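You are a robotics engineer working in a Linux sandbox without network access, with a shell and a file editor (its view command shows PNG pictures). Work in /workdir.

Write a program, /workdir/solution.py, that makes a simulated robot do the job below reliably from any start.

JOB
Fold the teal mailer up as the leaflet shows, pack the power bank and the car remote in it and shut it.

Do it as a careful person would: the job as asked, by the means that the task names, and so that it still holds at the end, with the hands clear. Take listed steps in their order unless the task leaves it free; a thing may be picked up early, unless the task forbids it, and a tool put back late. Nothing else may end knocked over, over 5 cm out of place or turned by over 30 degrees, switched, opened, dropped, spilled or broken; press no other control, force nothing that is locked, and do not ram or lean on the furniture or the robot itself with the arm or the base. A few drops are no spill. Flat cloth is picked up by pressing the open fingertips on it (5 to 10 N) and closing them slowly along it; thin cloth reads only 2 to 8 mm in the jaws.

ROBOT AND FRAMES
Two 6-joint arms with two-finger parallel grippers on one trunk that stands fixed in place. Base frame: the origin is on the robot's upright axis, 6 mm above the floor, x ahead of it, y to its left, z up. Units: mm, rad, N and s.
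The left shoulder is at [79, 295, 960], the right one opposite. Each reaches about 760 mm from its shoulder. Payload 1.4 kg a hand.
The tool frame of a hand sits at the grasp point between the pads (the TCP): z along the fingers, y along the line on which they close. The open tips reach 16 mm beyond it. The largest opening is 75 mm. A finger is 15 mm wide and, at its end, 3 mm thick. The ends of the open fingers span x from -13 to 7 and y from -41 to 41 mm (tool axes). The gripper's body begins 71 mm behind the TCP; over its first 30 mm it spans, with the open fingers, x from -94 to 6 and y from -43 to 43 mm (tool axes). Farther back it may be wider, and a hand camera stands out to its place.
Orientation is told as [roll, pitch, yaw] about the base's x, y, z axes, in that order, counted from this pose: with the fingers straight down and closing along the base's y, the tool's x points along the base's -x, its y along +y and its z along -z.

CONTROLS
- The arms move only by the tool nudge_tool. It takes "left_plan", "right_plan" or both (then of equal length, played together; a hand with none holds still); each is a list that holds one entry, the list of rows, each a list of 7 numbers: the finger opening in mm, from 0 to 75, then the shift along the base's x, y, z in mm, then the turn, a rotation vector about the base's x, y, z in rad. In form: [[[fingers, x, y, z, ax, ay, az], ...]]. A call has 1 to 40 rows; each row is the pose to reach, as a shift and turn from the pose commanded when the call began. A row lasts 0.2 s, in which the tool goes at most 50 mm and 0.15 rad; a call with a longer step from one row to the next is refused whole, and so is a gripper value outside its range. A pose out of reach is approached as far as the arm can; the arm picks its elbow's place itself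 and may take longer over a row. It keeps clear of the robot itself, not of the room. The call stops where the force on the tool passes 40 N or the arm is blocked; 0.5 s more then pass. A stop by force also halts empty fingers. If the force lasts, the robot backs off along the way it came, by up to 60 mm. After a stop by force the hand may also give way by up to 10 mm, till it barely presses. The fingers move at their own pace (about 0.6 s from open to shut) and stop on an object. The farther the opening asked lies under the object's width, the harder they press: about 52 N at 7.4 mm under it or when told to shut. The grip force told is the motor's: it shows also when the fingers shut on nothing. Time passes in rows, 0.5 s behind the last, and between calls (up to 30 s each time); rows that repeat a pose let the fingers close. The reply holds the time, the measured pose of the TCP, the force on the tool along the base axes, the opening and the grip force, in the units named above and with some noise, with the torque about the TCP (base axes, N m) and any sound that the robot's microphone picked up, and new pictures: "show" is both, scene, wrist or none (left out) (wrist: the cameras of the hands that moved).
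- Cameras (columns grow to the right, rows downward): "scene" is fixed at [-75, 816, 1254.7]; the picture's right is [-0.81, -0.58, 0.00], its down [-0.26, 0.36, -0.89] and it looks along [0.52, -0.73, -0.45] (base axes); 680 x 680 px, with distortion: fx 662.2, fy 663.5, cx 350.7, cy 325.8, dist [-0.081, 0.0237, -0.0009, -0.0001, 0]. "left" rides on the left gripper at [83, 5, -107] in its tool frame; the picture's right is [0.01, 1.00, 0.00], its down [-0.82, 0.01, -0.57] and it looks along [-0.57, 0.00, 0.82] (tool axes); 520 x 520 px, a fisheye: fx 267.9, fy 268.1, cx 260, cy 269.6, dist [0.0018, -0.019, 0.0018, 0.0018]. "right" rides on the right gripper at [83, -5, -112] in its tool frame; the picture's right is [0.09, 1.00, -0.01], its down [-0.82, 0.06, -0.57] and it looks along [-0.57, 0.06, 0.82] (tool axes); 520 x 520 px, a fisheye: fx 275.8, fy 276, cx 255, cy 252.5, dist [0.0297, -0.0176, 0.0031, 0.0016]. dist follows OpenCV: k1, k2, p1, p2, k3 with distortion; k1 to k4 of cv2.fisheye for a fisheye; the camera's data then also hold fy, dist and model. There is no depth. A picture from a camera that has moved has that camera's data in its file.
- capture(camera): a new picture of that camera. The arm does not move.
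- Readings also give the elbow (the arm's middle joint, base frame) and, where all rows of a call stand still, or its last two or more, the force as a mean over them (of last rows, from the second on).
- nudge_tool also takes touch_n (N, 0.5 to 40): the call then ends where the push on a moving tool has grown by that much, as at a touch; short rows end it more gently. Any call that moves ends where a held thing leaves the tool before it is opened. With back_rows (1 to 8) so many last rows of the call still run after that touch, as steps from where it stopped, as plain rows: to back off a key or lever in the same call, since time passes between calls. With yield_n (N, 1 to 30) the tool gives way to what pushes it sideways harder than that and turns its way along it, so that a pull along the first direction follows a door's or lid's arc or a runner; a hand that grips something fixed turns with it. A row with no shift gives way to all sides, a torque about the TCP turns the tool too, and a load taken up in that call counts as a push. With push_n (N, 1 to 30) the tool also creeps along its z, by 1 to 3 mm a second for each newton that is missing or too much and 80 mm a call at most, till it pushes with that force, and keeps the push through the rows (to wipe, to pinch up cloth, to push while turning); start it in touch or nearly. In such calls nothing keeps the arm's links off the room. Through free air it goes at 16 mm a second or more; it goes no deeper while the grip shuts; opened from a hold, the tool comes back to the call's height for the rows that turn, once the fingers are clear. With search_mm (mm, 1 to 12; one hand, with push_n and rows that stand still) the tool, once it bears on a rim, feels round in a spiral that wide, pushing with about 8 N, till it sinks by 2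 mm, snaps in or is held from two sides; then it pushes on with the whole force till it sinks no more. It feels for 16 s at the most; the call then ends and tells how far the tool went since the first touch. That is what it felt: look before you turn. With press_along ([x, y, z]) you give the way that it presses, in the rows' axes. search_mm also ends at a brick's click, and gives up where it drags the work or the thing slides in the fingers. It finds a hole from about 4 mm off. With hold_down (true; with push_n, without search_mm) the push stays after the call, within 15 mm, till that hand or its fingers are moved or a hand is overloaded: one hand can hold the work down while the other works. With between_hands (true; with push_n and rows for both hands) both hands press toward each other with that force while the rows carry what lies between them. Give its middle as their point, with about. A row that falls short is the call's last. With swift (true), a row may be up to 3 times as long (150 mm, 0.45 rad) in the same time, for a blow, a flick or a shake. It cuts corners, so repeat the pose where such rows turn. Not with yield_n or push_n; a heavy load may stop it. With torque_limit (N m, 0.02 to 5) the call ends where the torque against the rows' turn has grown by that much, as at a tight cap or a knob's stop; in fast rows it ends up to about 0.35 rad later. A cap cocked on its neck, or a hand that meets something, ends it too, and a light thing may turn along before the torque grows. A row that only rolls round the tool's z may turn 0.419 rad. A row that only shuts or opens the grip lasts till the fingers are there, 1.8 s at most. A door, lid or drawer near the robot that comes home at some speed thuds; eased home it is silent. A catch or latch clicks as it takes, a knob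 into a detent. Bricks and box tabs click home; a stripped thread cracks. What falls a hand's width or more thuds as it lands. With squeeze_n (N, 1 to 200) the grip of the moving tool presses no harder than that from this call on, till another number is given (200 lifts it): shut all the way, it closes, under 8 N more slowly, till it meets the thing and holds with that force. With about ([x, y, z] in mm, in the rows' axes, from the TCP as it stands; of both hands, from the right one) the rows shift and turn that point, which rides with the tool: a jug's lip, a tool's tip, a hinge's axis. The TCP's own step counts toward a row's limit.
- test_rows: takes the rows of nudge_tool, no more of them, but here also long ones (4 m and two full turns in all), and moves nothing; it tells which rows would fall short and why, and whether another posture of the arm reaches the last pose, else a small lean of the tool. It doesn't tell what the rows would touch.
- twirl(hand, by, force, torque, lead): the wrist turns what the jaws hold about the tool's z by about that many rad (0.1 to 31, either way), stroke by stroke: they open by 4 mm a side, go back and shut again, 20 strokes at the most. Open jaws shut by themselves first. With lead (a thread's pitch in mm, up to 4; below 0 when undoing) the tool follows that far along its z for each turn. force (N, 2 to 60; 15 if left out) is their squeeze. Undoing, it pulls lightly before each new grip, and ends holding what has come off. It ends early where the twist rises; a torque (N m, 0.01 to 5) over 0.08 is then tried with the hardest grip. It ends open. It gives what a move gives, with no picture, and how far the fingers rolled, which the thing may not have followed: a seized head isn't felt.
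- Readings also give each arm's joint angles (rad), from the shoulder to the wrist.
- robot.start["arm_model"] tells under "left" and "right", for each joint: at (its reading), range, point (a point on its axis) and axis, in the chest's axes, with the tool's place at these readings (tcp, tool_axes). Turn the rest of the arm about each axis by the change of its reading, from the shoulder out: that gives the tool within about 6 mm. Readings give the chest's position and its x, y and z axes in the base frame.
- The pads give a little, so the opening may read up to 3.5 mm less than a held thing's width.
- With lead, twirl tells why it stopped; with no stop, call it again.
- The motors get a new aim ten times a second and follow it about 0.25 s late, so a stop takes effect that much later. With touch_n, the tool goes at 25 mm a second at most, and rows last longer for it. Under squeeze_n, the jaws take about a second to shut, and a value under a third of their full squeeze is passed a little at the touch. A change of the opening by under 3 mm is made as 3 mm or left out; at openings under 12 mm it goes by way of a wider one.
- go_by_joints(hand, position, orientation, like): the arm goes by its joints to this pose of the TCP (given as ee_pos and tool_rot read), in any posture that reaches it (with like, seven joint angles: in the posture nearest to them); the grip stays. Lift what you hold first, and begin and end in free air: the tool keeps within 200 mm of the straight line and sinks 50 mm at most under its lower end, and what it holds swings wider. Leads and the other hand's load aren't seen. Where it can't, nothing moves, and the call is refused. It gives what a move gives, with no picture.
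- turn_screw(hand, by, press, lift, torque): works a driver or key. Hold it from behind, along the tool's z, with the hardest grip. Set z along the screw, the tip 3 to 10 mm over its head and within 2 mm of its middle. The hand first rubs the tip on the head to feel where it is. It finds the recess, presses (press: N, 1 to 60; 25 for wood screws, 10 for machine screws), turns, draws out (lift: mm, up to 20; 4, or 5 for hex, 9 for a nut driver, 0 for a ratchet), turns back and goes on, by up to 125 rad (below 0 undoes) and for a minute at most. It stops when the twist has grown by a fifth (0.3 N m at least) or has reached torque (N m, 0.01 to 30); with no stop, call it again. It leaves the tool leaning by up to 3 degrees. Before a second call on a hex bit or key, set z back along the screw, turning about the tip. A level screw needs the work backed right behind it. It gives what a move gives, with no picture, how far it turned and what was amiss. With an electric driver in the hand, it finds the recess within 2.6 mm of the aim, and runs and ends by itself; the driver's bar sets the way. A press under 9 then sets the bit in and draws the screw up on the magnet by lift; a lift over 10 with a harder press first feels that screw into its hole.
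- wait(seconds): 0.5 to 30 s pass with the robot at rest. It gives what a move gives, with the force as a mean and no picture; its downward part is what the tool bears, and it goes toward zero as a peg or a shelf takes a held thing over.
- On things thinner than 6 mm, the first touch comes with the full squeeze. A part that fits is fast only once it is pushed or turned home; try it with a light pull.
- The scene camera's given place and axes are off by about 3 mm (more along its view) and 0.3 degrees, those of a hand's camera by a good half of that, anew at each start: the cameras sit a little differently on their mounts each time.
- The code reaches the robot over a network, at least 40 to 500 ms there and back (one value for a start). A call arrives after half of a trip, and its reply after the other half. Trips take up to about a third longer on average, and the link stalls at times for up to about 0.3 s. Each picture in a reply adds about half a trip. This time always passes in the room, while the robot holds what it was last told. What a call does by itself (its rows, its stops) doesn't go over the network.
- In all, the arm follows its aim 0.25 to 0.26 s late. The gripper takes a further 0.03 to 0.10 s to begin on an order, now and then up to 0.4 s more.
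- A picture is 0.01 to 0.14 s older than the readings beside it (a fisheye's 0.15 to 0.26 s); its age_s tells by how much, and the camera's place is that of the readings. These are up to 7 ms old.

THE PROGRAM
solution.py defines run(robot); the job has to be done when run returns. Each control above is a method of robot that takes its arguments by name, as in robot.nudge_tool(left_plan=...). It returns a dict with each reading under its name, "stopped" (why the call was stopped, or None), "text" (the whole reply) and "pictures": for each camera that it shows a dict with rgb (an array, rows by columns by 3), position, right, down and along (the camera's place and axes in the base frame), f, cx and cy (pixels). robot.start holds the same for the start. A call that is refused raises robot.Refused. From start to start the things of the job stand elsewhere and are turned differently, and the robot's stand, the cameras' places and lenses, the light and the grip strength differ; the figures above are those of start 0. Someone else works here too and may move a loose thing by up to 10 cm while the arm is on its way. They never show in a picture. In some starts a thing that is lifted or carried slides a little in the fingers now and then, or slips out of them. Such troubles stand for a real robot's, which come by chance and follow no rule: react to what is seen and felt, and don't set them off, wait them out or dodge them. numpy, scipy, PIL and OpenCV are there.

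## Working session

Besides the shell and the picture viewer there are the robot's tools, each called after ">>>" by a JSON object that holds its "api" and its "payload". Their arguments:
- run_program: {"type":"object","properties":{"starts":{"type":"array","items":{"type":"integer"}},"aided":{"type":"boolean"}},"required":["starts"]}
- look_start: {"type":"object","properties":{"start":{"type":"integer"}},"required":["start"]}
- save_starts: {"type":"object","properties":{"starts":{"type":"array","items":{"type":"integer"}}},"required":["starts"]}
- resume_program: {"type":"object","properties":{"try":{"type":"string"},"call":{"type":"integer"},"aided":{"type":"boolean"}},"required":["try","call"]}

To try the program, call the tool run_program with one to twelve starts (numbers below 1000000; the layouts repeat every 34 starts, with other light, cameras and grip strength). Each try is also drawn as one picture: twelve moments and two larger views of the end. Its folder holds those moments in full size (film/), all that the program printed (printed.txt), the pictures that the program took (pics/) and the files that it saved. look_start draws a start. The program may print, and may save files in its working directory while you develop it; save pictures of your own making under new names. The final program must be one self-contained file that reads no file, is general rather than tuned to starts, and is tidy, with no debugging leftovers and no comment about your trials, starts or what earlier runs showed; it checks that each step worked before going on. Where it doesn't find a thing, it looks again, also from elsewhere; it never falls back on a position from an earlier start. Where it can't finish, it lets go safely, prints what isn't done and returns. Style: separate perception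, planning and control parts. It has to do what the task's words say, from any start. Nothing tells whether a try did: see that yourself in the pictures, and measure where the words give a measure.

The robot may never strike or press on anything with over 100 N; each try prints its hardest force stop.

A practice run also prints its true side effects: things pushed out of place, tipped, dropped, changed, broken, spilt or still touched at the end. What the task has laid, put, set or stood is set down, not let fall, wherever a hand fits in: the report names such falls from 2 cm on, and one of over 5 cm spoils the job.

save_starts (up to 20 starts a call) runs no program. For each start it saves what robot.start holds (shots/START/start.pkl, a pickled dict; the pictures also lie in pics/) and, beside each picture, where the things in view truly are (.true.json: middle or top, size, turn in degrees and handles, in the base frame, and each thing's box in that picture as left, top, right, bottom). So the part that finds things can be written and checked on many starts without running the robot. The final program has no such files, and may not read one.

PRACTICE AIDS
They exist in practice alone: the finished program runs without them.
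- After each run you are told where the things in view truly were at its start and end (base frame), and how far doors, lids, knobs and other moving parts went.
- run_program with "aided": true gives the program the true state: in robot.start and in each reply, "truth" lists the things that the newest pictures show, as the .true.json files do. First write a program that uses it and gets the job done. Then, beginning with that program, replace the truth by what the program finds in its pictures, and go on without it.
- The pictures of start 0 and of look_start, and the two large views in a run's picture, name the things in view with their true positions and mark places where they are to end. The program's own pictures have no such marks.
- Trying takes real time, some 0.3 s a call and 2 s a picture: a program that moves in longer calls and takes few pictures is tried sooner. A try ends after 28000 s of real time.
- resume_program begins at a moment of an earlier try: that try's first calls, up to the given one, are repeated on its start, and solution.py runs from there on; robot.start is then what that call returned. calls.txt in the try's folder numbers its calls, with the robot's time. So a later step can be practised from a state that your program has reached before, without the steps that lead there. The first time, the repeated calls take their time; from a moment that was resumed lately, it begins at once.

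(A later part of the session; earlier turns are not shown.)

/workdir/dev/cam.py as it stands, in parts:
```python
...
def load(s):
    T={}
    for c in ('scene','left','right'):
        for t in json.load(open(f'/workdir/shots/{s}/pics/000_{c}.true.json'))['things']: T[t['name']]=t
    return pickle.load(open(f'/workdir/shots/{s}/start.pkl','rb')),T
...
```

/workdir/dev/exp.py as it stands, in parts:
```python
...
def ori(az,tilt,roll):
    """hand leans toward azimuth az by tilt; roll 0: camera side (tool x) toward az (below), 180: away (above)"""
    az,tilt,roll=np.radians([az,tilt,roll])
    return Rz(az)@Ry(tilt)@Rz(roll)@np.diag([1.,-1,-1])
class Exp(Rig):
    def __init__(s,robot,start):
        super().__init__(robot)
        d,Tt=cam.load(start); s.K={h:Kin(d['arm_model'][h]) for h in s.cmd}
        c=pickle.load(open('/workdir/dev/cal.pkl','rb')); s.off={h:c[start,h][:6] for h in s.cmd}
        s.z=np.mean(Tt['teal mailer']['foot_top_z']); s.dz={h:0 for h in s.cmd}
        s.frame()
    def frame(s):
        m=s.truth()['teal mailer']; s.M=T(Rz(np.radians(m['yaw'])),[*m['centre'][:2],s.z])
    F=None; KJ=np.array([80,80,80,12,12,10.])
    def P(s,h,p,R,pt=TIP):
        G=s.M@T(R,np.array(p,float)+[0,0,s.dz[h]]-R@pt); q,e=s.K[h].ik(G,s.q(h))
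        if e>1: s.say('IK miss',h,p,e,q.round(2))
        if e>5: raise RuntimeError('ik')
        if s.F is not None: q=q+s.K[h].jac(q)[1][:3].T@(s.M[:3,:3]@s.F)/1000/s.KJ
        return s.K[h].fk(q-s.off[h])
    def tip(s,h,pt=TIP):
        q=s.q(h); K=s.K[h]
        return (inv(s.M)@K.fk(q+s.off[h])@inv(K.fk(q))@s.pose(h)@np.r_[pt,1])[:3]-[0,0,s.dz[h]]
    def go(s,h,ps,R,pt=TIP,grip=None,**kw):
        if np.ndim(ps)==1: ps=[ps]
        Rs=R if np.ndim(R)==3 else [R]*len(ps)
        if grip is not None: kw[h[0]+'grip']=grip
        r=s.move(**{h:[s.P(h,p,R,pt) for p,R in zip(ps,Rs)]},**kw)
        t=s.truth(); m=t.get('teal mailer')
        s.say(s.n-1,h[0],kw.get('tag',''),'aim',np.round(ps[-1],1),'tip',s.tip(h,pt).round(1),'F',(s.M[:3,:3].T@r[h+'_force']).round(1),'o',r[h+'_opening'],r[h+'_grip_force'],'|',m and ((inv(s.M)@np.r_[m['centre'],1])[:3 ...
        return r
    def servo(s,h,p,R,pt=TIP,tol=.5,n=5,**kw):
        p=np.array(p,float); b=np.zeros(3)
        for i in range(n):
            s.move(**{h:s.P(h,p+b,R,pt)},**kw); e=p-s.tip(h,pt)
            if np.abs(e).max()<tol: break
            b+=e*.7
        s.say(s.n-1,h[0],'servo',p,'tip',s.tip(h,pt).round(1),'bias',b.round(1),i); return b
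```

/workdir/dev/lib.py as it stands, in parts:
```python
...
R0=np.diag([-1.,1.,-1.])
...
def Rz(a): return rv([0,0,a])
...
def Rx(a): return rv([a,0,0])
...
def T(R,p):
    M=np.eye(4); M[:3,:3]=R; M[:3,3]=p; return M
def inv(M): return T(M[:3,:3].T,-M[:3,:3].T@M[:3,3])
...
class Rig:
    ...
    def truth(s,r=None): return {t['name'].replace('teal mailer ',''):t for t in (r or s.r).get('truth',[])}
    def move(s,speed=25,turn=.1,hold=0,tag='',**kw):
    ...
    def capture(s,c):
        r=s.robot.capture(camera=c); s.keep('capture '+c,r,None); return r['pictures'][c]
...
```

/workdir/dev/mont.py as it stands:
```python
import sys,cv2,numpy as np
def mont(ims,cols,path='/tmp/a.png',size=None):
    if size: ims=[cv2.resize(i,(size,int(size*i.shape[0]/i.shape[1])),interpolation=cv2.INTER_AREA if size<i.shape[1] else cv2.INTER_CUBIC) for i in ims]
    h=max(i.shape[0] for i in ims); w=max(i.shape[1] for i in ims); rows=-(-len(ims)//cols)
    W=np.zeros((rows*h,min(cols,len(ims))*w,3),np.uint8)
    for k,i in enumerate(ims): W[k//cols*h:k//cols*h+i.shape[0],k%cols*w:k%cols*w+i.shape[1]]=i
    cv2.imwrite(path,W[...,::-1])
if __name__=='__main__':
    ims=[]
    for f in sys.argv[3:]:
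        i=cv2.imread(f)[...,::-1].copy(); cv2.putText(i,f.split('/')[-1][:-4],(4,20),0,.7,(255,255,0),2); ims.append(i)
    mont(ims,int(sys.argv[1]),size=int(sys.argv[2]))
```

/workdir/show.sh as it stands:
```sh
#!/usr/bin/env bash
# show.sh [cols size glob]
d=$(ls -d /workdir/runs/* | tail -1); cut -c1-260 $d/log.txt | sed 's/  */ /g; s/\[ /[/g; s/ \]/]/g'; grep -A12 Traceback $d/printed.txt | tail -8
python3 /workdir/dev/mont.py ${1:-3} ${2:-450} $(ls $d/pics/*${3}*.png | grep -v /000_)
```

```bash
cd /workdir && bash show.sh 4 380 2>/dev/null
```

```text
2 l aim [-50. 0. 21.5] tip [-50.2 1. 22.4] F [0.4 0.8 1.4] o 0.0 39.8 | ([0, 0, 0], -92.0, 0) 
3 l aim [-50. 0. 4.5] tip [-51.6 0.2 3.7] F [1.2 0. 1.6] o 0.0 40.3 | ([0, 0, 0], -92.0, 0) 
 rot err [0. 0.1 -0.4]
4 l plain aim [-50. 0. -3.5] tip [-48.3 3.1 -0.4] F [-0.9 -1.8 8.4] o 0.0 40.1 | ([3, 3, 0], -92.0, 0) 
5 l plain aim [-50. 0. -8.5] tip [-44.8 5.6 -1.4] F [-2.2 -2.9 13.5] o 0.0 40.6 | ([6, 6, 0], -92.0, 0) 
6 l plain aim [-50. 0. -18.5] tip [-39.3 12. -3.3] F [-6.3 -6.2 23.] o 0.0 40.4 | ([12, 13, 0], -92.0, 0) 
7 l hold aim [-50. 0. -18.5] tip [-39.3 12.1 -3.3] F [-5.6 -7.2 21.9] o 0.0 40.1 | ([12, 13, 0], -92.0, 0) 
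 rot err [1.8 -2.9 -0.5]
8 l aim [-50. 0. 21.5] tip [-48.3 0.9 19.6] F [-0.3 0.3 -2.4] o 0.0 40.8 | ([11, 12, 0], -92.0, 0) 
9 l aim [-50. 0. 4.5] tip [-47.4 3. 4.3] F [-1. -1.8 1.] o 0.0 40.6 | ([11, 12, 0], -92.0, 0) 
10 l aim [-50. 0. 0.5] tip [-48.5 3.1 1.] F [0.6 0.3 2.1] o 0.0 40.4 | ([11, 12, 0], -92.0, 0) 
11 l ff2 aim [-50. 0. 0.5] tip [-47.7 1.7 -0.7] F [-2.1 -2.8 9.6] o 0.0 40.3 | ([11, 12, 0], -92.0, 0) 
12 l ff4 aim [-50. 0. 0.5] tip [-48.2 0.8 -2.2] F [-2.2 -4.3 17.3] o 0.0 40.1 | ([11, 12, 0], -92.0, 0) 
13 l ff7 aim [-50. 0. 0.5] tip [-48.7 -1.4 -6.1] F [-5.7 -4.4 27.] o 0.0 40.5 | ([11, 12, 0], -92.0, 0) 
14 l ff10 aim [-50. 0. 0.5] tip [-50.9 -7. -12.9] F [-7. -6.7 34.9] o 0.0 40.5 | ([11, 12, 0], -92.0, 0) 
15 l hold aim [-50. 0. 0.5] tip [-50.7 -6.9 -12.7] F [-6.9 -6.2 34.8] o 0.0 40.6 | ([11, 12, 0], -92.0, 0) 
 rot err [-1.8 -0.7 -0.3]
16 l aim [-50. 0. 1.5] tip [-49.3 3.4 1.6] F [-0.2 0.3 -1.1] o 0.0 40.1 | ([11, 12, 0], -92.0, 0) 
17 l aim [-50. 0. 21.5] tip [-49.9 1.8 19.7] F [0.2 0.9 -2.3] o 0.0 40.4 | ([11, 12, 0], -92.0, 0) 
18 l aim [-50. 0. 2.5] tip [-49.3 2.2 2.2] F [-0.6 -1.5 0.9] o 0.0 39.9 | ([11, 12, 0], -92.0, 0) 
19 l pushn aim [-50. 0. 2.5] tip [-46.7 4.9 -1.] F [-1.7 -2.2 11.1] o 0.0 40.4 | ([13, 16, 0], -92.0, 0) 
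 rot err [0.5 -0.9 -0.3]
[('left_mean force', [-3.24, 2.9, 10.99]), ('left_still pressing with', 10), ('right_mean force', [-1.2, 0.85, -0.54])]
20 l aim [-50. 0. 31.5] tip [-48.8 1.5 19.5] F [-0.1 0.1 -1.1] o 0.0 40.2 | ([13, 16, 0], -92.0, 0) 
21 l aim [-50. 0. 21.5] tip [-50.2 1.6 11.4] F [-1.3 -4.9 1.] o 0.0 40.4 | ([13, 16, 0], -92.0, 0) 
22 l aim [-50. 0. 4.5] tip [-48.5 0.4 -0.7] F [-1. -0.2 7.7] o 0.0 40.7 | ([13, 16, 0], -92.0, 0) 
 rot err [-0.5 -0.2 0.1]
23 l plain aim [-50. 0. -3.5] tip [-47.9 -0.3 -3.1] F [-5.9 -4.4 16.] o 0.0 39.8 | ([13, 16, 0], -92.0, 0) 
24 l plain aim [-50. 0. -8.5] tip [-47.7 -0.9 -4.2] F [-7.5 -2.4 22.] o 0.0 40.3 | ([13, 16, 0], -92.0, 0) 
25 l plain aim [-50. 0. -18.5] tip [-47.9 -2.6 -7.7] F [-9.8 -1.9 29.] o 0.0 40.5 | ([13, 16, 0], -92.0, 0) 
26 l hold aim [-50. 0. -18.5] tip [-47.8 -2.6 -7.5] F [-9.5 -1.7 30.1] o 0.0 40.1 | ([13, 16, 0], -92.0, 0) 
 rot err [-2.4 -2. 0.8]
27 l aim [-50. 0. 21.5] tip [-50.5 -0.4 10.5] F [0.9 2.8 -1.8] o 0.0 40.5 | ([13, 16, 0], -92.0, 0) 
28 l aim [-50. 0. 4.5] tip [-51.8 0.9 -1.] F [-2.8 -2.7 6.5] o 0.0 40.7 | ([13, 16, 0], -92.0, 0) 
29 l aim [-50. 0. 0.5] tip [-50.6 -0.2 -1.7] F [-3.1 -4.1 11.6] o 0.0 40.4 | ([13, 16, 0], -92.0, 0) 
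30 l ff2 aim [-50. 0. 0.5] tip [-50.6 -1. -3.6] F [-4.7 -1.3 18.7] o 0.0 40.7 | ([13, 16, 0], -92.0, 0) 
31 l ff4 aim [-50. 0. 0.5] tip [-50.9 -2.2 -5.4] F [-6.5 -0.9 26.7] o 0.0 40.3 | ([14, 17, 0], -92.0, 0) 
32 l ff7 aim [-50. 0. 0.5] tip [-52.3 -6.9 -12.3] F [-7.4 0.7 31.5] o 0.0 40.3 | ([14, 17, 0], -92.0, 0) 
33 ff10 BAD stopped in row 4 (left hand): the force on the tool passed its limit at 42 N (the readings are from after the stop); the commanded pose is now the measured one
  File "solution.py", line 16, in run
    g.F=np.array([0,0,-f]); g.go(L,p-[0,0,1],V,pt=C,speed=3,tag='ff%d'%f)
                            ~~~~^^^^^^^^^^^^^^^^^^^^^^^^^^^^^^^^^^^^^^^^^
  File "/workdir/dev/exp.py", line 31, in go
    r=s.move(**{h:[s.P(h,p,R,pt) for p,R in zip(ps,Rs)]},**kw)
  File "/workdir/dev/lib.py", line 86, in move
    if bad and 'touch_n' not in a: raise RuntimeError(bad)
                                   ^^^^^^^^^^^^^^^^^^^^^^^
```

```bash
cd /workdir
sed -i 's/KJ=np.array(\[80,80,80,12,12,10.\])/KJ=np.array([290,290,290,50,50,40.])/' dev/exp.py
cat > solution.py <<'E'
import sys; sys.path.insert(0,'/workdir/dev')
from exp import *
def run(robot):
    g=Exp(robot,27); L,R='left','right'; g.dz[L]=-2
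    g.move(right=T(R0,[280,-450,980]))
    V=lambda a,l=38:Rx(np.radians(a))@ori(180,l,0)
    C=np.array([7,0,16.]); X=-70
    def scoop(top):
        g.frame()
        g.go(L,[X,-78,45],V(3),pt=C,grip=74)
        b=g.servo(L,[X,-78,8],V(3),pt=C,n=2); b[2]=0
        p=np.array([X,-78,-1])+b
        g.go(L,p,V(3),pt=C,speed=4)
        g.F=np.array([0,0,-13.]); g.go(L,p,V(3),pt=C,speed=4,tag='down')
        g.go(L,p,V(3),pt=C,grip=40,squeeze_n=7,hold=5,tag='close')
        A=np.array([7,g.r['left_opening']/2+3,16]); p=p+V(3)@(A-C)
        for a in np.linspace(3,top,5)[1:]:
            g.go(L,[p]*3,[V(a-(top-3)/4*k/3) for k in (2,1,0)],pt=A,turn=.06,tag='roll%d'%a)
        g.capture('scene')
        g.F=None
        g.go(L,p,V(a),pt=A,grip=74,hold=3,tag='open')
        g.go(L,p+[0,0,30],V(a),pt=A,tag='up')
    scoop(-42)
    g.frame(); th=g.truth()['front wall']['now']
    E=lambda t:np.array([X,-52.5-58*np.cos(np.radians(t)),58*np.sin(np.radians(t))])
    B=lambda w,d:np.array([7,-w/2,16-d])
    W=V(15,15); d=E(th)[2]-3
    g.go(L,[E(th)+[0,-6,40],E(th)+[0,-6,0]],W,pt=B(60,d),grip=60,squeeze_n=200)
    for t in np.linspace(th,75,6):
        w=max(0,d/np.tan(np.radians(t+15))+3) if t<75 else 0
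        g.go(L,E(t),W,pt=B(w,d),grip=w,hold=2,tag='pinch%d'%t)
    g.capture('scene'); g.capture('left')
    g.go(L,E(90),V(0,15),pt=B(0,d))
    for z in (15,30,60,100):
        g.go(L,E(90)+[0,0,z],V(0,15),pt=B(0,d),speed=8,tag='lift%d'%z); g.capture('scene') if z in(30,100) else 0
    g.go(L,E(90)+[0,0,2],V(0,15),pt=B(0,d),speed=8)
E
```

```text
(no output)
```

>>> {"api": "resume_program", "payload": {"try": "018_start27", "call": 15, "aided": true}}

```text
start 27: the program ran to its end; ended at 65 s after 31 calls; force stops 0; side effects: none; picture: runs/022_start27/film.png
truly, at the start (base frame, mm): teal mailer middle [452.0, -17.0, 734.0], turned -91.0 degrees; power bank middle [521.0, 287.0, 740.0], turned -98.0 degrees; teal mailer inside top [456.0, -17.0, 735.0], turned -91.0 degrees; car remote middle [495.0, -349.0, 741.0], turned -1.0 degrees; teal mailer left front ear middle [373.0, 91.0, 734.0], turned to -0.0 degrees (shut 90.0, open 0.0); teal mailer front wall middle [371.0, -17.0, 734.0], turned to 0.0 degrees (shut 90.0, open 0.0); teal mailer left outer wall middle [453.0, 100.0, 734.0], turned to -0.0 degrees (shut 90.0, open 0.0); teal mailer left wall top middle [454.0, 132.0, 734.0], turned to 0.0 degrees (shut 90.0, open 0.0); teal mailer right front ear middle [371.0, -124.0, 734.0], turned to -0.0 degrees (shut 90.0, open 0.0); teal mailer left inner wall middle [454.0, 164.0, 734.0], turned to 0.0 degrees (shut 90.0, open 0.0); teal mailer right outer wall middle [451.0, -135.0, 734.0], turned to -0.0 degrees (shut 90.0, open 0.0); teal mailer right wall top middle [451.0, -167.0, 734.0], turned to 0.0 degrees (shut 90.0, open 0.0); teal mailer right inner wall middle [450.0, -199.0, 734.0], turned to 0.0 degrees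 (shut 90.0, open 0.0); teal mailer left back ear middle [533.0, 90.0, 734.0], turned to 0.0 degrees (shut 90.0, open 0.0); teal mailer back wall middle [534.0, -18.0, 734.0], turned to -0.0 degrees (shut 90.0, open 0.0); teal mailer right back ear middle [531.0, -126.0, 734.0], turned to 0.0 degrees (shut 90.0, open 0.0)
truly, at the end (base frame, mm): teal mailer middle [458.0, -18.0, 734.0], turned -91.0 degrees; power bank middle [521.0, 287.0, 740.0], turned -98.0 degrees; teal mailer inside top [462.0, -18.0, 735.0], turned -91.0 degrees; car remote middle [495.0, -349.0, 741.0], turned -1.0 degrees; teal mailer left front ear middle [381.0, 92.0, 734.0], turned to 0.0 degrees (shut 90.0, open 0.0); teal mailer front wall middle [377.0, -16.0, 734.0], turned to 0.0 degrees (shut 90.0, open 0.0); teal mailer left outer wall middle [461.0, 100.0, 734.0], turned to 0.0 degrees (shut 90.0, open 0.0); teal mailer left wall top middle [462.0, 132.0, 734.0], turned to 0.0 degrees (shut 90.0, open 0.0); teal mailer left inner wall middle [462.0, 164.0, 734.0], turned to 0.0 degrees (shut 90.0, open 0.0); teal mailer left back ear middle [541.0, 88.0, 734.0], turned to 0.0 degrees (shut 90.0, open 0.0); teal mailer back wall middle [540.0, -19.0, 734.0], turned to -0.0 degrees (shut 90.0, open 0.0); teal mailer right front ear middle [376.0, -124.0, 734.0], turned to 0.0 degrees (shut 90.0, open 0.0); teal mailer right outer wall middle [456.0, -135.0, 734.0], turned to 0.0 degrees (shut 90.0, open 0.0); teal mailer left lid wing middle [622.0, 77.0, 734.0], turned to 0.0 degrees (shut 90.0, open 0.0); teal mailer right back ear middle [536.0, -127.0, 734.0], turned to 0.0 degrees (shut 90.0, open 0.0); teal mailer right wall top middle [455.0, -168.0, 734.0], turned to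 -0.0 degrees (shut 90.0, open 0.0)
truly, parts that move: teal mailer left front ear turns from 90 (shut) to 0 (open) degrees: -0 at the start, -0 to -0 on the way, 0 at the end; teal mailer front wall turns from 90 (shut) to 0 (open) degrees: 0 at the start, 0 to 0.6 on the way, 0 at the end; teal mailer left outer wall turns from 90 (shut) to 0 (open) degrees: -0 at the start, -0 to -0 on the way, 0 at the end; teal mailer left wall top turns from 90 (shut) to 0 (open) degrees: 0 at the start, 0 to 0 on the way, 0 at the end; teal mailer right front ear turns from 90 (shut) to 0 (open) degrees: -0 at the start, -0 to -0 on the way, 0 at the end; teal mailer left inner wall turns from 90 (shut) to 0 (open) degrees: 0 at the start, 0 to 0 on the way, 0 at the end; teal mailer right outer wall turns from 90 (shut) to 0 (open) degrees: -0 at the start, -0 to -0 on the way, 0 at the end; teal mailer right wall top turns from 90 (shut) to 0 (open) degrees: 0 at the start, 0 to 0 on the way, -0 at the end
```

```bash
cd /workdir && bash show.sh 3 500 2>/dev/null
```

```text
2 l aim [-70 -78 45] tip [-69.8 -79.1 46.4] F [1.4 2.1 -2.] o 74.4 0.1 | ([0, 0, 0], -91.0, 0) 
4 l servo [-70. -78. 8.] tip [-69.6 -79.4 9.4] bias [-0.3 2. -3.1] 1
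5 l aim [-70.3 -76. -1.] tip [-69.9 -77.3 1.] F [0.2 -1.8 0.8] o 74.4 0.0 | ([0, 0, 0], -91.0, 0) 
6 l down aim [-70.3 -76. -1.] tip [-69.9 -80.2 -1.6] F [-1.6 0.9 9.2] o 74.2 0.1 | ([0, 0, 0], -91.0, 0) 
7 l close aim [-70.3 -76. -1.] tip [-68.7 -82.1 -1.4] F [-0.9 -2.3 7.9] o 58.3 4.4 | ([0, -1, 0], -90.0, 0) fw=0.6
8 l roll-8 aim [-70.3 -43.9 0.7] tip [-68.6 -46. -1.6] F [0.4 -2. 4.3] o 38.9 0.0 | ([0, -2, 0], -90.0, 0) 
9 l roll-19 aim [-70.3 -43.9 0.7] tip [-70.2 -47.9 -3.5] F [0.1 -2.7 0.8] o 38.9 0.0 | ([-1, -2, 0], -90.0, 0) 
10 l roll-30 aim [-70.3 -43.9 0.7] tip [-74.4 -46. -6.1] F [-0.3 -0.5 0.] o 38.9 0.2 | ([-1, 0, 0], -90.0, 0) 
11 l roll-42 aim [-70.3 -43.9 0.7] tip [-73.5 -46.3 -8.4] F [-1.3 -4.1 1.] o 38.9 0.0 | ([-1, 3, 0], -91.0, 0) 
13 l open aim [-70.3 -43.9 0.7] tip [-70.4 -48. 4.7] F [-0.8 -1.4 0.8] o 73.9 0.0 | ([1, 6, 0], -91.0, 0) 
14 l up aim [-70.3 -43.9 30.7] tip [-69. -44.8 32.1] F [-0.8 -3. 0.3] o 73.9 0.0 | ([1, 6, 0], -91.0, 0) 
15 l aim [-70. -116.5 0.] tip [-67.7 -117.8 4.2] F [-0.2 -0.1 1.2] o 59.8 0.0 | ([0, 0, 0], -91.0, 0) 
16 l pinch0 aim [-70. -110.5 0.] tip [-68.4 -110.3 2.1] F [0.7 2. -0.2] o 0.0 41.8 | ([0, 0, 0], -91.0, 0) 
17 l pinch15 aim [-70. -108.5 15.] tip [-68.3 -108.1 16.1] F [-0.4 -0.8 -1.2] o 0.0 41.7 | ([0, 0, 0], -91.0, 0) 
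18 l pinch30 aim [-70. -102.7 29.] tip [-67.8 -103. 29.5] F [-0.1 -1.3 -1.5] o 0.0 41.7 | ([0, 0, 0], -91.0, 0) 
19 l pinch45 aim [-70. -93.5 41.] tip [-68.1 -93.3 42.3] F [0. -0.2 -1.1] o 0.0 41.6 | ([0, 0, 0], -91.0, 0) 
20 l pinch60 aim [-70. -81.5 50.2] tip [-67.8 -80.2 53.2] F [-1. -2.5 0.1] o 1.9 0.0 | ([0, 0, 0], -91.0, 0) 
21 l pinch75 aim [-70. -67.5 56.] tip [-67. -65.1 59.5] F [-0.6 -1.3 0.3] o 0.0 41.2 | ([0, 0, 0], -91.0, 0) 
24 l aim [-70. -52.5 58.] tip [-68.9 -52.3 61.2] F [-0.7 -3.4 0.6] o 0.0 41.7 | ([0, 0, 0], -91.0, 0) 
25 l lift15 aim [-70. -52.5 73.] tip [-68.8 -53.3 75.5] F [0.1 0. -0.7] o 0.0 40.9 | ([0, 0, 0], -91.0, 0) 
26 l lift30 aim [-70. -52.5 88.] tip [-68.8 -53.2 90.3] F [0.1 -0.4 -0.5] o 0.0 41.9 | ([0, 0, 0], -91.0, 0) 
28 l lift60 aim [-70. -52.5 118.] tip [-70.2 -52.6 119.4] F [-1. -0.6 -1.8] o 0.0 41.8 | ([0, 0, 0], -91.0, 0) 
29 l lift100 aim [-70. -52.5 158.] tip [-68.5 -52.2 159.2] F [-0.3 -0. -0.9] o 0.0 41.7 | ([0, 0, 0], -91.0, 0) 
31 l aim [-70. -52.5 60.] tip [-70. -53.2 63.5] F [-1.7 -2.4 1.6] o 0.0 41.9 | ([0, 0, 0], -91.0, 0) 
```

```bash
cd /workdir && cat > solution.py <<'E'
import sys; sys.path.insert(0,'/workdir/dev')
from exp import *
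def run(robot):
    g=Exp(robot,27); L,R='left','right'; g.dz[L]=-2
    g.move(right=T(R0,[280,-450,980]))
    say=g.say; k=0
    for az,l,ro,op in ((215,35,0,0),(215,35,0,40),(215,15,0,0),(215,30,70,0),(215,30,70,40),(215,10,45,40)):
      for f,v in ((5,3),(12,3),(5,15),(12,15)):
        g.say=lambda *a:0
        g.frame(); V=ori(az,l,ro); c=[np.array([7,s*(op/2+3),16.]) for s in(1,-1)]; C=min(c,key=lambda c:(V@c)[2]) if ro else np.array([7,0,16.])
        p=np.array([-15,15,1.5]); d=np.array([[-40,-30,0],[0,-40,0],[30,30,0],[0,38,0]][k%4] if k else [-60,-30,0]); k+=1
        g.go(L,p+[0,0,15],V,pt=C,grip=op); g.go(L,p,V,pt=C)
        g.F=np.array([0,0,-f]); g.go(L,p,V,pt=C,speed=4); t0=g.tip(L,C)
        m=g.truth()['teal mailer']; M0=T(Rz(np.radians(m['yaw'])),m['centre']); a=inv(M0)@g.M@np.r_[t0,1]; F0=g.r['left_force'][2]
        g.go(L,p+d,V,pt=C,speed=v); t1=g.tip(L,C); F=g.M[:3,:3].T@g.r['left_force']
        m=g.truth()['teal mailer']; M1=T(Rz(np.radians(m['yaw'])),m['centre']); e=(inv(g.M)@M1@a)[:3]-t0
        say((az,l,ro,op),f,v,'tip',(t1-t0).round()[:2],'card',e.round()[:2],'F',F0,F.round())
        g.F=None; g.go(L,p+d+[0,0,15],V,pt=C)
E
```

```text
(no output)
```

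>>> {"api": "resume_program", "payload": {"try": "018_start27", "call": 15, "aided": true}}

```text
start 27: the program ran to its end; ended at 185 s after 121 calls; force stops 0; side effects: the hand isn't clear of post box; picture: runs/023_start27/film.png
truly, at the start (base frame, mm): teal mailer middle [452.0, -17.0, 734.0], turned -91.0 degrees; power bank middle [521.0, 287.0, 740.0], turned -98.0 degrees; teal mailer inside top [456.0, -17.0, 735.0], turned -91.0 degrees; car remote middle [495.0, -349.0, 741.0], turned -1.0 degrees; teal mailer left front ear middle [373.0, 91.0, 734.0], turned to -0.0 degrees (shut 90.0, open 0.0); teal mailer front wall middle [371.0, -17.0, 734.0], turned to 0.0 degrees (shut 90.0, open 0.0); teal mailer left outer wall middle [453.0, 100.0, 734.0], turned to -0.0 degrees (shut 90.0, open 0.0); teal mailer left wall top middle [454.0, 132.0, 734.0], turned to 0.0 degrees (shut 90.0, open 0.0); teal mailer right front ear middle [371.0, -124.0, 734.0], turned to -0.0 degrees (shut 90.0, open 0.0); teal mailer left inner wall middle [454.0, 164.0, 734.0], turned to 0.0 degrees (shut 90.0, open 0.0); teal mailer right outer wall middle [451.0, -135.0, 734.0], turned to -0.0 degrees (shut 90.0, open 0.0); teal mailer right wall top middle [451.0, -167.0, 734.0], turned to 0.0 degrees (shut 90.0, open 0.0); teal mailer right inner wall middle [450.0, -199.0, 734.0], turned to 0.0 degrees (shut 90.0, open 0.0); teal mailer left back ear middle [533.0, 90.0, 734.0], turned to 0.0 degrees (shut 90.0, open 0.0); teal mailer back wall middle [534.0, -18.0, 734.0], turned to -0.0 degrees (shut 90.0, open 0.0); teal mailer right back ear middle [531.0, -126.0, 734.0], turned to 0.0 degrees (shut 90.0, open 0.0)
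truly, at the end (base frame, mm): teal mailer middle [377.0, 47.0, 734.0], turned -99.0 degrees; power bank middle [521.0, 287.0, 740.0], turned -98.0 degrees; teal mailer inside top [381.0, 46.0, 735.0], turned -99.0 degrees; car remote middle [495.0, -349.0, 741.0], turned -1.0 degrees; teal mailer back wall middle [458.0, 34.0, 734.0], turned to 0.0 degrees (shut 90.0, open 0.0); teal mailer right back ear middle [440.0, -72.0, 734.0], turned to 0.0 degrees (shut 90.0, open 0.0); teal mailer right outer wall middle [359.0, -69.0, 734.0], turned to 0.0 degrees (shut 90.0, open 0.0); teal mailer front wall middle [297.0, 59.0, 734.0], turned to 0.0 degrees (shut 90.0, open 0.0); teal mailer left back ear middle [473.0, 141.0, 734.0], turned to 0.0 degrees (shut 90.0, open 0.0); teal mailer lid middle [537.0, 22.0, 734.0], turned to 0.0 degrees (shut 90.0, open 0.0); teal mailer left outer wall middle [395.0, 163.0, 734.0], turned to 0.0 degrees (shut 90.0, open 0.0); teal mailer right wall top middle [354.0, -101.0, 734.0], turned to -0.0 degrees (shut 90.0, open 0.0); teal mailer right front ear middle [282.0, -48.0, 734.0], turned to 0.0 degrees (shut 90.0, open 0.0); teal mailer right lid wing middle [522.0, -75.0, 734.0], turned to 0.0 degrees (shut 90.0, open 0.0); teal mailer left wall top middle [400.0, 195.0, 734.0], turned to 0.0 degrees (shut 90.0, open 0.0); teal mailer left front ear middle [315.0, 166.0, 734.0], turned to 0.0 degrees (shut 90.0, open 0.0)
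truly, parts that move: teal mailer left front ear turns from 90 (shut) to 0 (open) degrees: -0 at the start, -0 to -0 on the way, 0 at the end; teal mailer front wall turns from 90 (shut) to 0 (open) degrees: 0 at the start, 0 to 0 on the way, 0 at the end; teal mailer left outer wall turns from 90 (shut) to 0 (open) degrees: -0 at the start, -0 to -0 on the way, 0 at the end; teal mailer left wall top turns from 90 (shut) to 0 (open) degrees: 0 at the start, 0 to 0 on the way, 0 at the end; teal mailer right front ear turns from 90 (shut) to 0 (open) degrees: -0 at the start, -0 to -0 on the way, 0 at the end; teal mailer left inner wall turns from 90 (shut) to 0 (open) degrees: 0 at the start, 0 to 0 on the way, -0 at the end; teal mailer right outer wall turns from 90 (shut) to 0 (open) degrees: -0 at the start, -0 to -0 on the way, 0 at the end; teal mailer right wall top turns from 90 (shut) to 0 (open) degrees: 0 at the start, 0 to 0 on the way, -0 at the end
```

```bash
cd /workdir && bash show.sh 3 500 2>/dev/null
```

```text
(215, 35, 0, 0) 5 3 tip [-56. -28.] card [-32. -16.] F 4.2 [2. 1. 1.]
(215, 35, 0, 0) 12 3 tip [1. -30.] card [0. -24.] F 13.6 [1. 3. 4.]
(215, 35, 0, 0) 5 15 tip [29. 31.] card [22. 24.] F 2.9 [-4. -4. 7.]
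(215, 35, 0, 0) 12 15 tip [4. 22.] card [7. 18.] F 11.0 [-3. -7. 15.]
(215, 35, 0, 40) 5 3 tip [-37. -27.] card [-20. -14.] F 3.9 [2. 0. 0.]
(215, 35, 0, 40) 12 3 tip [4. -29.] card [0. -21.] F 13.4 [0. 3. 4.]
(215, 35, 0, 40) 5 15 tip [27. 27.] card [13. 16.] F 2.3 [-2. -3. 2.]
(215, 35, 0, 40) 12 15 tip [3. 30.] card [8. 24.] F 14.6 [-4. -7. 16.]
(215, 15, 0, 0) 5 3 tip [-36. -27.] card [-18. -13.] F 2.0 [2. 2. 2.]
(215, 15, 0, 0) 12 3 tip [2. -24.] card [-0. -18.] F 11.1 [2. 4. 6.]
(215, 15, 0, 0) 5 15 tip [29. 30.] card [-0. 0.] F 0.8 [-2. -5. 1.]
(215, 15, 0, 0) 12 15 tip [-4. 13.] card [-0. 10.] F 7.1 [-1. -7. 12.]
(215, 30, 70, 0) 5 3 tip [-38. -32.] card [-12. -11.] F 0.8 [1. 3. -1.]
(215, 30, 70, 0) 12 3 tip [2. -33.] card [1. -27.] F 5.6 [-0. 2. 3.]
(215, 30, 70, 0) 5 15 tip [30. 30.] card [4. 5.] F 2.0 [-2. -2. 1.]
(215, 30, 70, 0) 12 15 tip [4. 23.] card [7. 20.] F 6.3 [-3. -5. 10.]
(215, 30, 70, 40) 5 3 tip [-39. -26.] card [-20. -17.] F 2.4 [1. 2. 0.]
(215, 30, 70, 40) 12 3 tip [1. -32.] card [1. -27.] F 9.7 [1. 3. 4.]
(215, 30, 70, 40) 5 15 tip [29. 29.] card [3. 3.] F 0.2 [-2. -3. 1.]
(215, 30, 70, 40) 12 15 tip [3. 18.] card [5. 14.] F 6.8 [-2. -5. 10.]
(215, 10, 45, 40) 5 3 tip [-35. -28.] card [-21. -18.] F 1.4 [1. 2. 2.]
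(215, 10, 45, 40) 12 3 tip [1. -26.] card [-1. -20.] F 10.0 [1. 4. 6.]
(215, 10, 45, 40) 5 15 tip [29. 30.] card [0. 0.] F 0.8 [-3. -4. 0.]
(215, 10, 45, 40) 12 15 tip [-2. 22.] card [-0. 17.] F 4.2 [-1. -5. 6.]
```

```bash
cd /workdir
cat > dev/ctl.py <<'E'
from collections import namedtuple

import cv2
import numpy as np

LEFT, RIGHT = 'left', 'right'
HANDS = (LEFT, RIGHT)


# ---------------------------------------------------------------- geometry

def rotation(vector):
    return cv2.Rodrigues(np.asarray(vector, float))[0]


def rotvec(matrix):
    axis = np.array([matrix[2, 1] - matrix[1, 2], matrix[0, 2] - matrix[2, 0], matrix[1, 0] - matrix[0, 1]]) / 2
    sine, cosine = np.linalg.norm(axis), (np.trace(matrix) - 1) / 2
    if cosine < -0.99:
        return cv2.Rodrigues(np.ascontiguousarray(matrix))[0].ravel()
    return axis * (np.arctan2(sine, cosine) / sine if sine > 1e-9 else 1.0)


def rx(degrees):
    return rotation([np.radians(degrees), 0, 0])


def ry(degrees):
    return rotation([0, np.radians(degrees), 0])


def rz(degrees):
    return rotation([0, 0, np.radians(degrees)])


def sin(degrees):
    return np.sin(np.radians(degrees))


def cos(degrees):
    return np.cos(np.radians(degrees))


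def wrap(degrees, period=360):
    return (degrees + period / 2) % period - period / 2


def pose(turn=np.eye(3), place=(0, 0, 0)):
    matrix = np.eye(4)
    matrix[:3, :3], matrix[:3, 3] = turn, place
    return matrix


def inverse(matrix):
    return pose(matrix[:3, :3].T, -matrix[:3, :3].T @ matrix[:3, 3])


def apply(matrix, points):
    return np.asarray(points, float) @ matrix[:3, :3].T + matrix[:3, 3]


def difference(to, start):
    """Shift and rotation vector, in the common axes, that lead from one pose to another."""
    return np.r_[to[:3, 3] - start[:3, 3], rotvec(to[:3, :3] @ start[:3, :3].T)]


def displaced(start, step):
    return pose(rotation(step[3:]) @ start[:3, :3], start[:3, 3] + step[:3])


def leaning(azimuth, lean=0, spin=0):
    """Tool axes of a hand that leans toward an azimuth; without spin its camera is on that side."""
    return rz(azimuth) @ ry(lean) @ rz(spin) @ np.diag([1.0, -1.0, -1.0])


# ---------------------------------------------------------------- control

class Halted(Exception):
    """A move could not be planned or did not run to its end."""


Way = namedtuple('Way', 'pose opening force', defaults=(None, None))


class Arm:
    """Kinematics of one arm, with the joint offsets that separate its true pose from the one it reads."""

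    JOINTS = [0, 1, 3, 4, 5, 6]
    STIFFNESS = np.array([290, 290, 290, 50, 50, 40]) * 1e3

    def __init__(self, model, chest):
        self.zero = np.array(model['at'])[self.JOINTS]
        self.limits = np.array(model['range'])[self.JOINTS]
        self.points = np.array(model['point'])[self.JOINTS] + chest
        axes = np.array(model['axis'])[self.JOINTS]
        self.axes = axes / np.linalg.norm(axes, axis=1, keepdims=True)
        u, _, v = np.linalg.svd(np.array(model['tool_axes']).T)
        self.tool = pose(u @ v, np.array(model['tcp']) + chest)
        self.offsets = np.zeros(6)

    def forward(self, joints):
        """Tool pose and Jacobian."""
        link, points, axes = np.eye(4), [], []
        for point, axis, angle in zip(self.points, self.axes, joints - self.zero):
            points.append(apply(link, point))
            axes.append(link[:3, :3] @ axis)
            turn = rotation(axis * angle)
            link = link @ pose(turn, point - turn @ point)
        tool, axes = link @ self.tool, np.array(axes)
        return tool, np.vstack([np.cross(axes, tool[:3, 3] - points).T, axes.T])

    def solve(self, goal, joints):
        """Joint angles for a pose, or None."""
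        weight = np.array([1, 1, 1, 200, 200, 200.0])
        for _ in range(50):
            tool, jacobian = self.forward(joints)
            error, jacobian = difference(goal, tool) * weight, jacobian * weight[:, None]
            if np.linalg.norm(error) < 0.03:
                return joints
            step = np.linalg.solve(jacobian.T @ jacobian + 10 * np.eye(6), jacobian.T @ error)
            joints = np.clip(joints + step * min(1, 0.4 / np.abs(step).max()), *(self.limits + [-0.15, 0.15]).T)
        return None

    def true_pose(self, read, joints):
        exact = self.solve(read, joints)
        return self.forward((joints if exact is None else exact) + self.offsets)[0]

    def command(self, way, joints, margin=0.0):
        """The pose to order, and its joint angles, so that the tool truly stands there and exerts the force."""
        true = self.solve(way.pose, joints + self.offsets)
        if true is not None:
            joints = true - self.offsets
            if way.force is not None:
                joints = joints + self.forward(true)[1][:3].T @ way.force / self.STIFFNESS
            if (joints > self.limits[:, 0] + margin).all() and (joints < self.limits[:, 1] - margin).all():
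                return self.forward(joints)[0], joints
        raise Halted('out of reach: %s %s' % (way.pose[:3, 3].round(), joints.round(2)))


class Rig:
    """Moves the hands along ways given as true poses in the base frame."""

    def __init__(self, robot, model=None):
        self.robot, self.reply = robot, robot.start
        chest = np.array([0, 0, round(robot.start['chest position'][2])])
        self.arms = {hand: Arm((model or robot.start['arm_model'])[hand], chest) for hand in HANDS}
        self.ordered = {hand: self.read_pose(hand) for hand in HANDS}
        self.jaws = {hand: min(75.0, self.opening(hand)) for hand in HANDS}

    def read_pose(self, hand):
        roll, pitch, yaw = np.degrees(self.reply[hand + '_tool_rot'])
        return pose(rz(yaw) @ ry(pitch) @ rx(roll) @ leaning(180), self.reply[hand + '_ee_pos'])

    def joints(self, hand):
        return np.array(self.reply[hand + '_joint angles'])[Arm.JOINTS]

    def true_pose(self, hand):
        return self.arms[hand].true_pose(self.read_pose(hand), self.joints(hand))

    def opening(self, hand):
        return max(0.0, self.reply[hand + '_opening'])

    def reaches(self, hand, ways, margin=0.05):
        joints = np.array([0.5 if hand == LEFT else -0.5, 0.8, 1.3, 0.8, 1.57, 0])
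        try:
            for way in ways:
                joints = self.arms[hand].command(way, joints, margin)[1]
        except Halted:
            return False
        return True

    def rows(self, plans, speed, turn):
        """Poses and openings, row by row; the hands pass their n-th ways together."""
        rows = {hand: [(self.ordered[hand], self.jaws[hand])] for hand in plans}
        joints = {hand: self.joints(hand) for hand in plans}
        for index in range(max(map(len, plans.values()))):
            legs, count = {}, 1
            for hand, ways in plans.items():
                way, (start, opening) = ways[min(index, len(ways) - 1)], rows[hand][-1]
                goal, joints[hand] = self.arms[hand].command(way, joints[hand])
                step = difference(goal, start)
                legs[hand] = start, step, opening, 0 if way.opening is None else way.opening - opening
                count = max(count, np.linalg.norm(step[:3]) / speed, np.linalg.norm(step[3:]) / turn)
            for part in np.linspace(0, 1, int(np.ceil(count)) + 1)[1:]:
                for hand, (start, step, opening, wider) in legs.items():
                    rows[hand].append((displaced(start, step * part), np.clip(opening + wider * part, 0, 75)))
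        return {hand: rows[hand][1:] for hand in plans}

    def run(self, plans, speed=30, turn=0.12, dwell=0, **options):
        """Follow a list of ways for each hand, at `speed` mm and `turn` rad a row, then stand for `dwell` rows."""
        rows = {hand: some + some[-1:] * dwell for hand, some in self.rows(plans, speed, turn).items()}
        for first in range(0, max(map(len, rows.values())), 40):
            part = {hand: some[first:first + 40] for hand, some in rows.items()}
            orders = {hand + '_plan': [[[float(opening), *difference(goal, self.ordered[hand]).tolist()]
                                        for goal, opening in some]] for hand, some in part.items()}
            self.reply = self.robot.nudge_tool(**orders, **options)
            trouble = self.reply['stopped'] or next(
                (key + ' ' + str(told) for key, told in self.reply.items() if 'out of reach' in key), None)
            for hand, some in part.items():
                self.ordered[hand], self.jaws[hand] = some[-1]
                if trouble:
                    self.ordered[hand] = self.read_pose(hand)
            if trouble:
                raise Halted(trouble)

    def move(self, hand, *ways, **options):
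        self.run({hand: ways}, **options)


def tip(y=0.0, x=1.7):
    """A point on the end of the fingers, in the tool frame."""
    return np.array([x, y, 16.0])


class Frame:
    """The mailer's axes for planning; with side -1 they are mirrored in x and the hands change places."""

    def __init__(self, place, side=1):
        self.place, self.side = place, side
        self.left, self.right = HANDS[::side]
        self.axes = place[:3, :3] @ np.diag([side, 1, 1])

    def way(self, point, turn, on=tip(), opening=None, force=None):
        """The way that puts the tool's point `on` at `point`."""
        tcp = self.axes @ (np.asarray(point, float) - turn @ on) + self.place[:3, 3]
        return Way(pose(self.axes @ turn @ np.diag([1, self.side, 1]), tcp), opening,
                   None if force is None else self.axes @ np.asarray(force, float))

    def locate(self, tool, on=tip()):
        return self.axes.T @ (apply(tool, on * [1, self.side, 1]) - self.place[:3, 3])
E
cat > dev/dbg.py <<'E'
from ctl import *
import pickle, glob, os, cam
np.set_printoptions(suppress=True,linewidth=200)
def readlog(d):
    o=[]
    with open(d+'/log.pkl','rb') as f:
        while 1:
            try:o.append(pickle.load(f))
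            except EOFError: return o
def short(k): return ''.join(w[0] for w in k.split())
class DRig(Rig):
    def __init__(s,robot):
        start=int(os.getcwd().split('start')[-1]); d,Tt=cam.load(start)
        super().__init__(robot,d['arm_model']); s.f=open('log.txt','w'); s.n=0; s.ang={}; s.quiet=False
        c=pickle.load(open('/workdir/dev/cal.pkl','rb'))
        for h in HANDS: s.arms[h].offsets=c[start,h][:6]
        s.z=np.mean(Tt['teal mailer']['foot_top_z'])-1.5; s.m=Tt['teal mailer']
        if robot.start['time']>0:
            for f in sorted(glob.glob('/workdir/runs/*/state.pkl'))[::-1]:
                m=[e for e in pickle.load(open(f,'rb')) if e[0]==s.key()]
                if m: _,s.ordered,s.jaws,s.n=m[0]; break
            else: s.say('NO STATE')
        s.states=[]; nt=robot.nudge_tool
        class R:
            def nudge_tool(_,**k): s.n+=1; return nt(**k)
            def __getattr__(_,k): return getattr(robot,k)
        s.robot=R(); s.see(s.reply)
    def key(s): return [s.reply[k] for k in ('left_ee_pos','right_ee_pos','left_tool_rot','right_tool_rot')]
    def say(s,*a): print(*a,file=s.f,flush=True)
    def see(s,r):
        for t in r.get('truth',[]):
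            if t['name']=='teal mailer': s.m=t
            if 'now' in t: s.ang[short(t['name'][12:])]=t['now']
    def place(s): return pose(rz(s.m['yaw']),[*s.m['centre'][:2],s.z])
    def snap(s,*cs):
        for c in cs: s.n+=1; s.see(s.robot.capture(camera=c))
    def run(s,plans,tag=None,**k):
        try: super().run(plans,**k)
        finally:
            s.see(s.reply); s.states.append((s.key(),dict(s.ordered),dict(s.jaws),s.n)); pickle.dump(s.states,open('state.pkl','wb'))
            if tag:
                A=s.place()[:3,:3].T; r=s.reply; old=getattr(s,'old',{}); ch={k:v for k,v in s.ang.items() if abs(v-old.get(k,0))>1.5}; s.old={**old,**ch}
                s.say(s.n,tag,*['%s e%s F%s o%.0f/%.0f'%(h[0],(A@(apply(s.true_pose(h),tip())-apply(w[-1].pose,tip()))).round().astype(int),(A@r[h+'_force']).round().astype(int),r[h+'_opening'],r[h+'_grip_force']) for h,w in plans.items()],'|%d %d %d y%d t%d|'%(*s.m['centre'],s.m['yaw'],s.m['tilt']),*['%s=%.0f'%kv for kv in ch.items()],*[f'{k}:{v}' for k,v in r.items() if k!='text' and ('sound' in k or 'heard' in k or 'click' in str(v)[:200])])
E
cat > dev/steps.py <<'E'
from ctl import *
DOWN=np.array([0,0,-1.]); UP=-DOWN
def home(g,h):
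    s=1 if h==LEFT else -1
    return Way(pose(leaning(180),[330,s*340,g.z+190]))
def drag(g,goal,yaw):
    hub=np.array([0,15,0.]); B=Frame(pose(place=[0,0,g.z]))
    for k in range(8):
        M=g.place(); now=np.degrees(np.arctan2(M[1,0],M[0,0]))
        a=apply(M,hub)*[1,1,0]; d=(np.r_[goal,0]+rz(yaw)@hub)-a; t=wrap(yaw-now)
        if abs(t)<5 and np.linalg.norm(d)<15: return
        t=np.clip(t/.8,-60,60); d=d/.8; d*=min(1,80/np.linalg.norm(d))
        P={}
        for h,s in zip(HANDS,(1,-1)):
            R=leaning(s*135,25); on=tip(0,7)
            ps=[a+d*u+rz(t*(u-.5))@[0,s*88,0] for u in np.linspace(0,1,7)]
            vs=np.gradient(ps,axis=0); vs/=np.linalg.norm(vs,axis=1,keepdims=True)+1
            P[h]=[B.way(ps[0]+UP*40,R,on,0),B.way(ps[0]+UP*8,R,on)],[B.way(ps[0],R,on,force=DOWN*11)]+[B.way(p,R,on,force=DOWN*11+v*5) for p,v in zip(ps,vs)],[B.way(ps[-1],R,on,force=DOWN*5),B.way(ps[-1]+UP*10,R,on),B.way(ps[-1]+UP*40,R,on)]
        for i,v in enumerate((30,8,10)): g.run({h:P[h][i] for h in HANDS},speed=v,tag='drag' if i==1 else None)
def scoop(g,F,h,edge,out,side,roll=35,lean=5,press=15,sq=9):
    """edge: point on the free edge; out: azimuth away from the blank; side: azimuth of the camera"""
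    o=rz(out)@[1,0,0]; ax=np.cross(o,UP); V=lambda a:rotation(ax*np.radians(a))@leaning(side,lean)
    sa=-np.sign(V(0)[:,1]@o); mid=np.array(edge,float)-o*31; C=tip(0,7)
    g.move(h,F.way(mid+UP*50,V(-3),C,75),F.way(mid+UP*8,V(-3),C),tag='over')
    g.move(h,F.way(mid,V(-3),C),F.way(mid,V(-3),C,force=DOWN*press),speed=4,tag='down')
    g.move(h,F.way(mid,V(-3),C,35,force=DOWN*press),squeeze_n=sq,dwell=4,tag='close')
    A=tip(sa*(g.opening(h)/2+3),7); p=mid+V(-3)@(A-C)
    for a0,a1 in ((-3,5),(5,15),(15,roll)):
        g.move(h,*[F.way(p,V(a),A,force=DOWN*press) for a in np.linspace(a0,a1,5)[1:]],turn=.05,tag='roll%d'%a1)
    g.move(h,F.way(p+UP*3,V(roll),A,75),squeeze_n=200,dwell=2,tag='open')
    g.move(h,F.way(p+UP*50,V(roll),A),F.way(p+UP*80,V(0),A),tag='up')
E
cat > solution.py <<'E'
import sys; sys.path.insert(0,'/workdir/dev')
from dbg import *
from steps import *
def run(robot):
    g=DRig(robot)
    drag(g,[400,-50],0)
    g.run({h:[home(g,h)] for h in HANDS},tag='home')
    scoop(g,Frame(g.place()),RIGHT,[30,-110.5,0],-90,180)
    g.move(RIGHT,home(g,RIGHT))
    scoop(g,Frame(g.place()),LEFT,[0,263.5,0],90,180)
    g.snap('scene')
E
cat > show.sh <<'E'
#!/usr/bin/env bash
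# show.sh [cols size glob]
d=$(ls -d /workdir/runs/* | tail -1); cut -c1-260 $d/log.txt | sed 's/  */ /g; s/\[ /[/g; s/ \]/]/g'
f=$(ls $d/pics/*${3}*.png 2>/dev/null| grep -v /000_); [ -n "$f" ] && python3 /workdir/dev/mont.py ${1:-3} ${2:-450} $f; true
E
```

```text
(no output)
```

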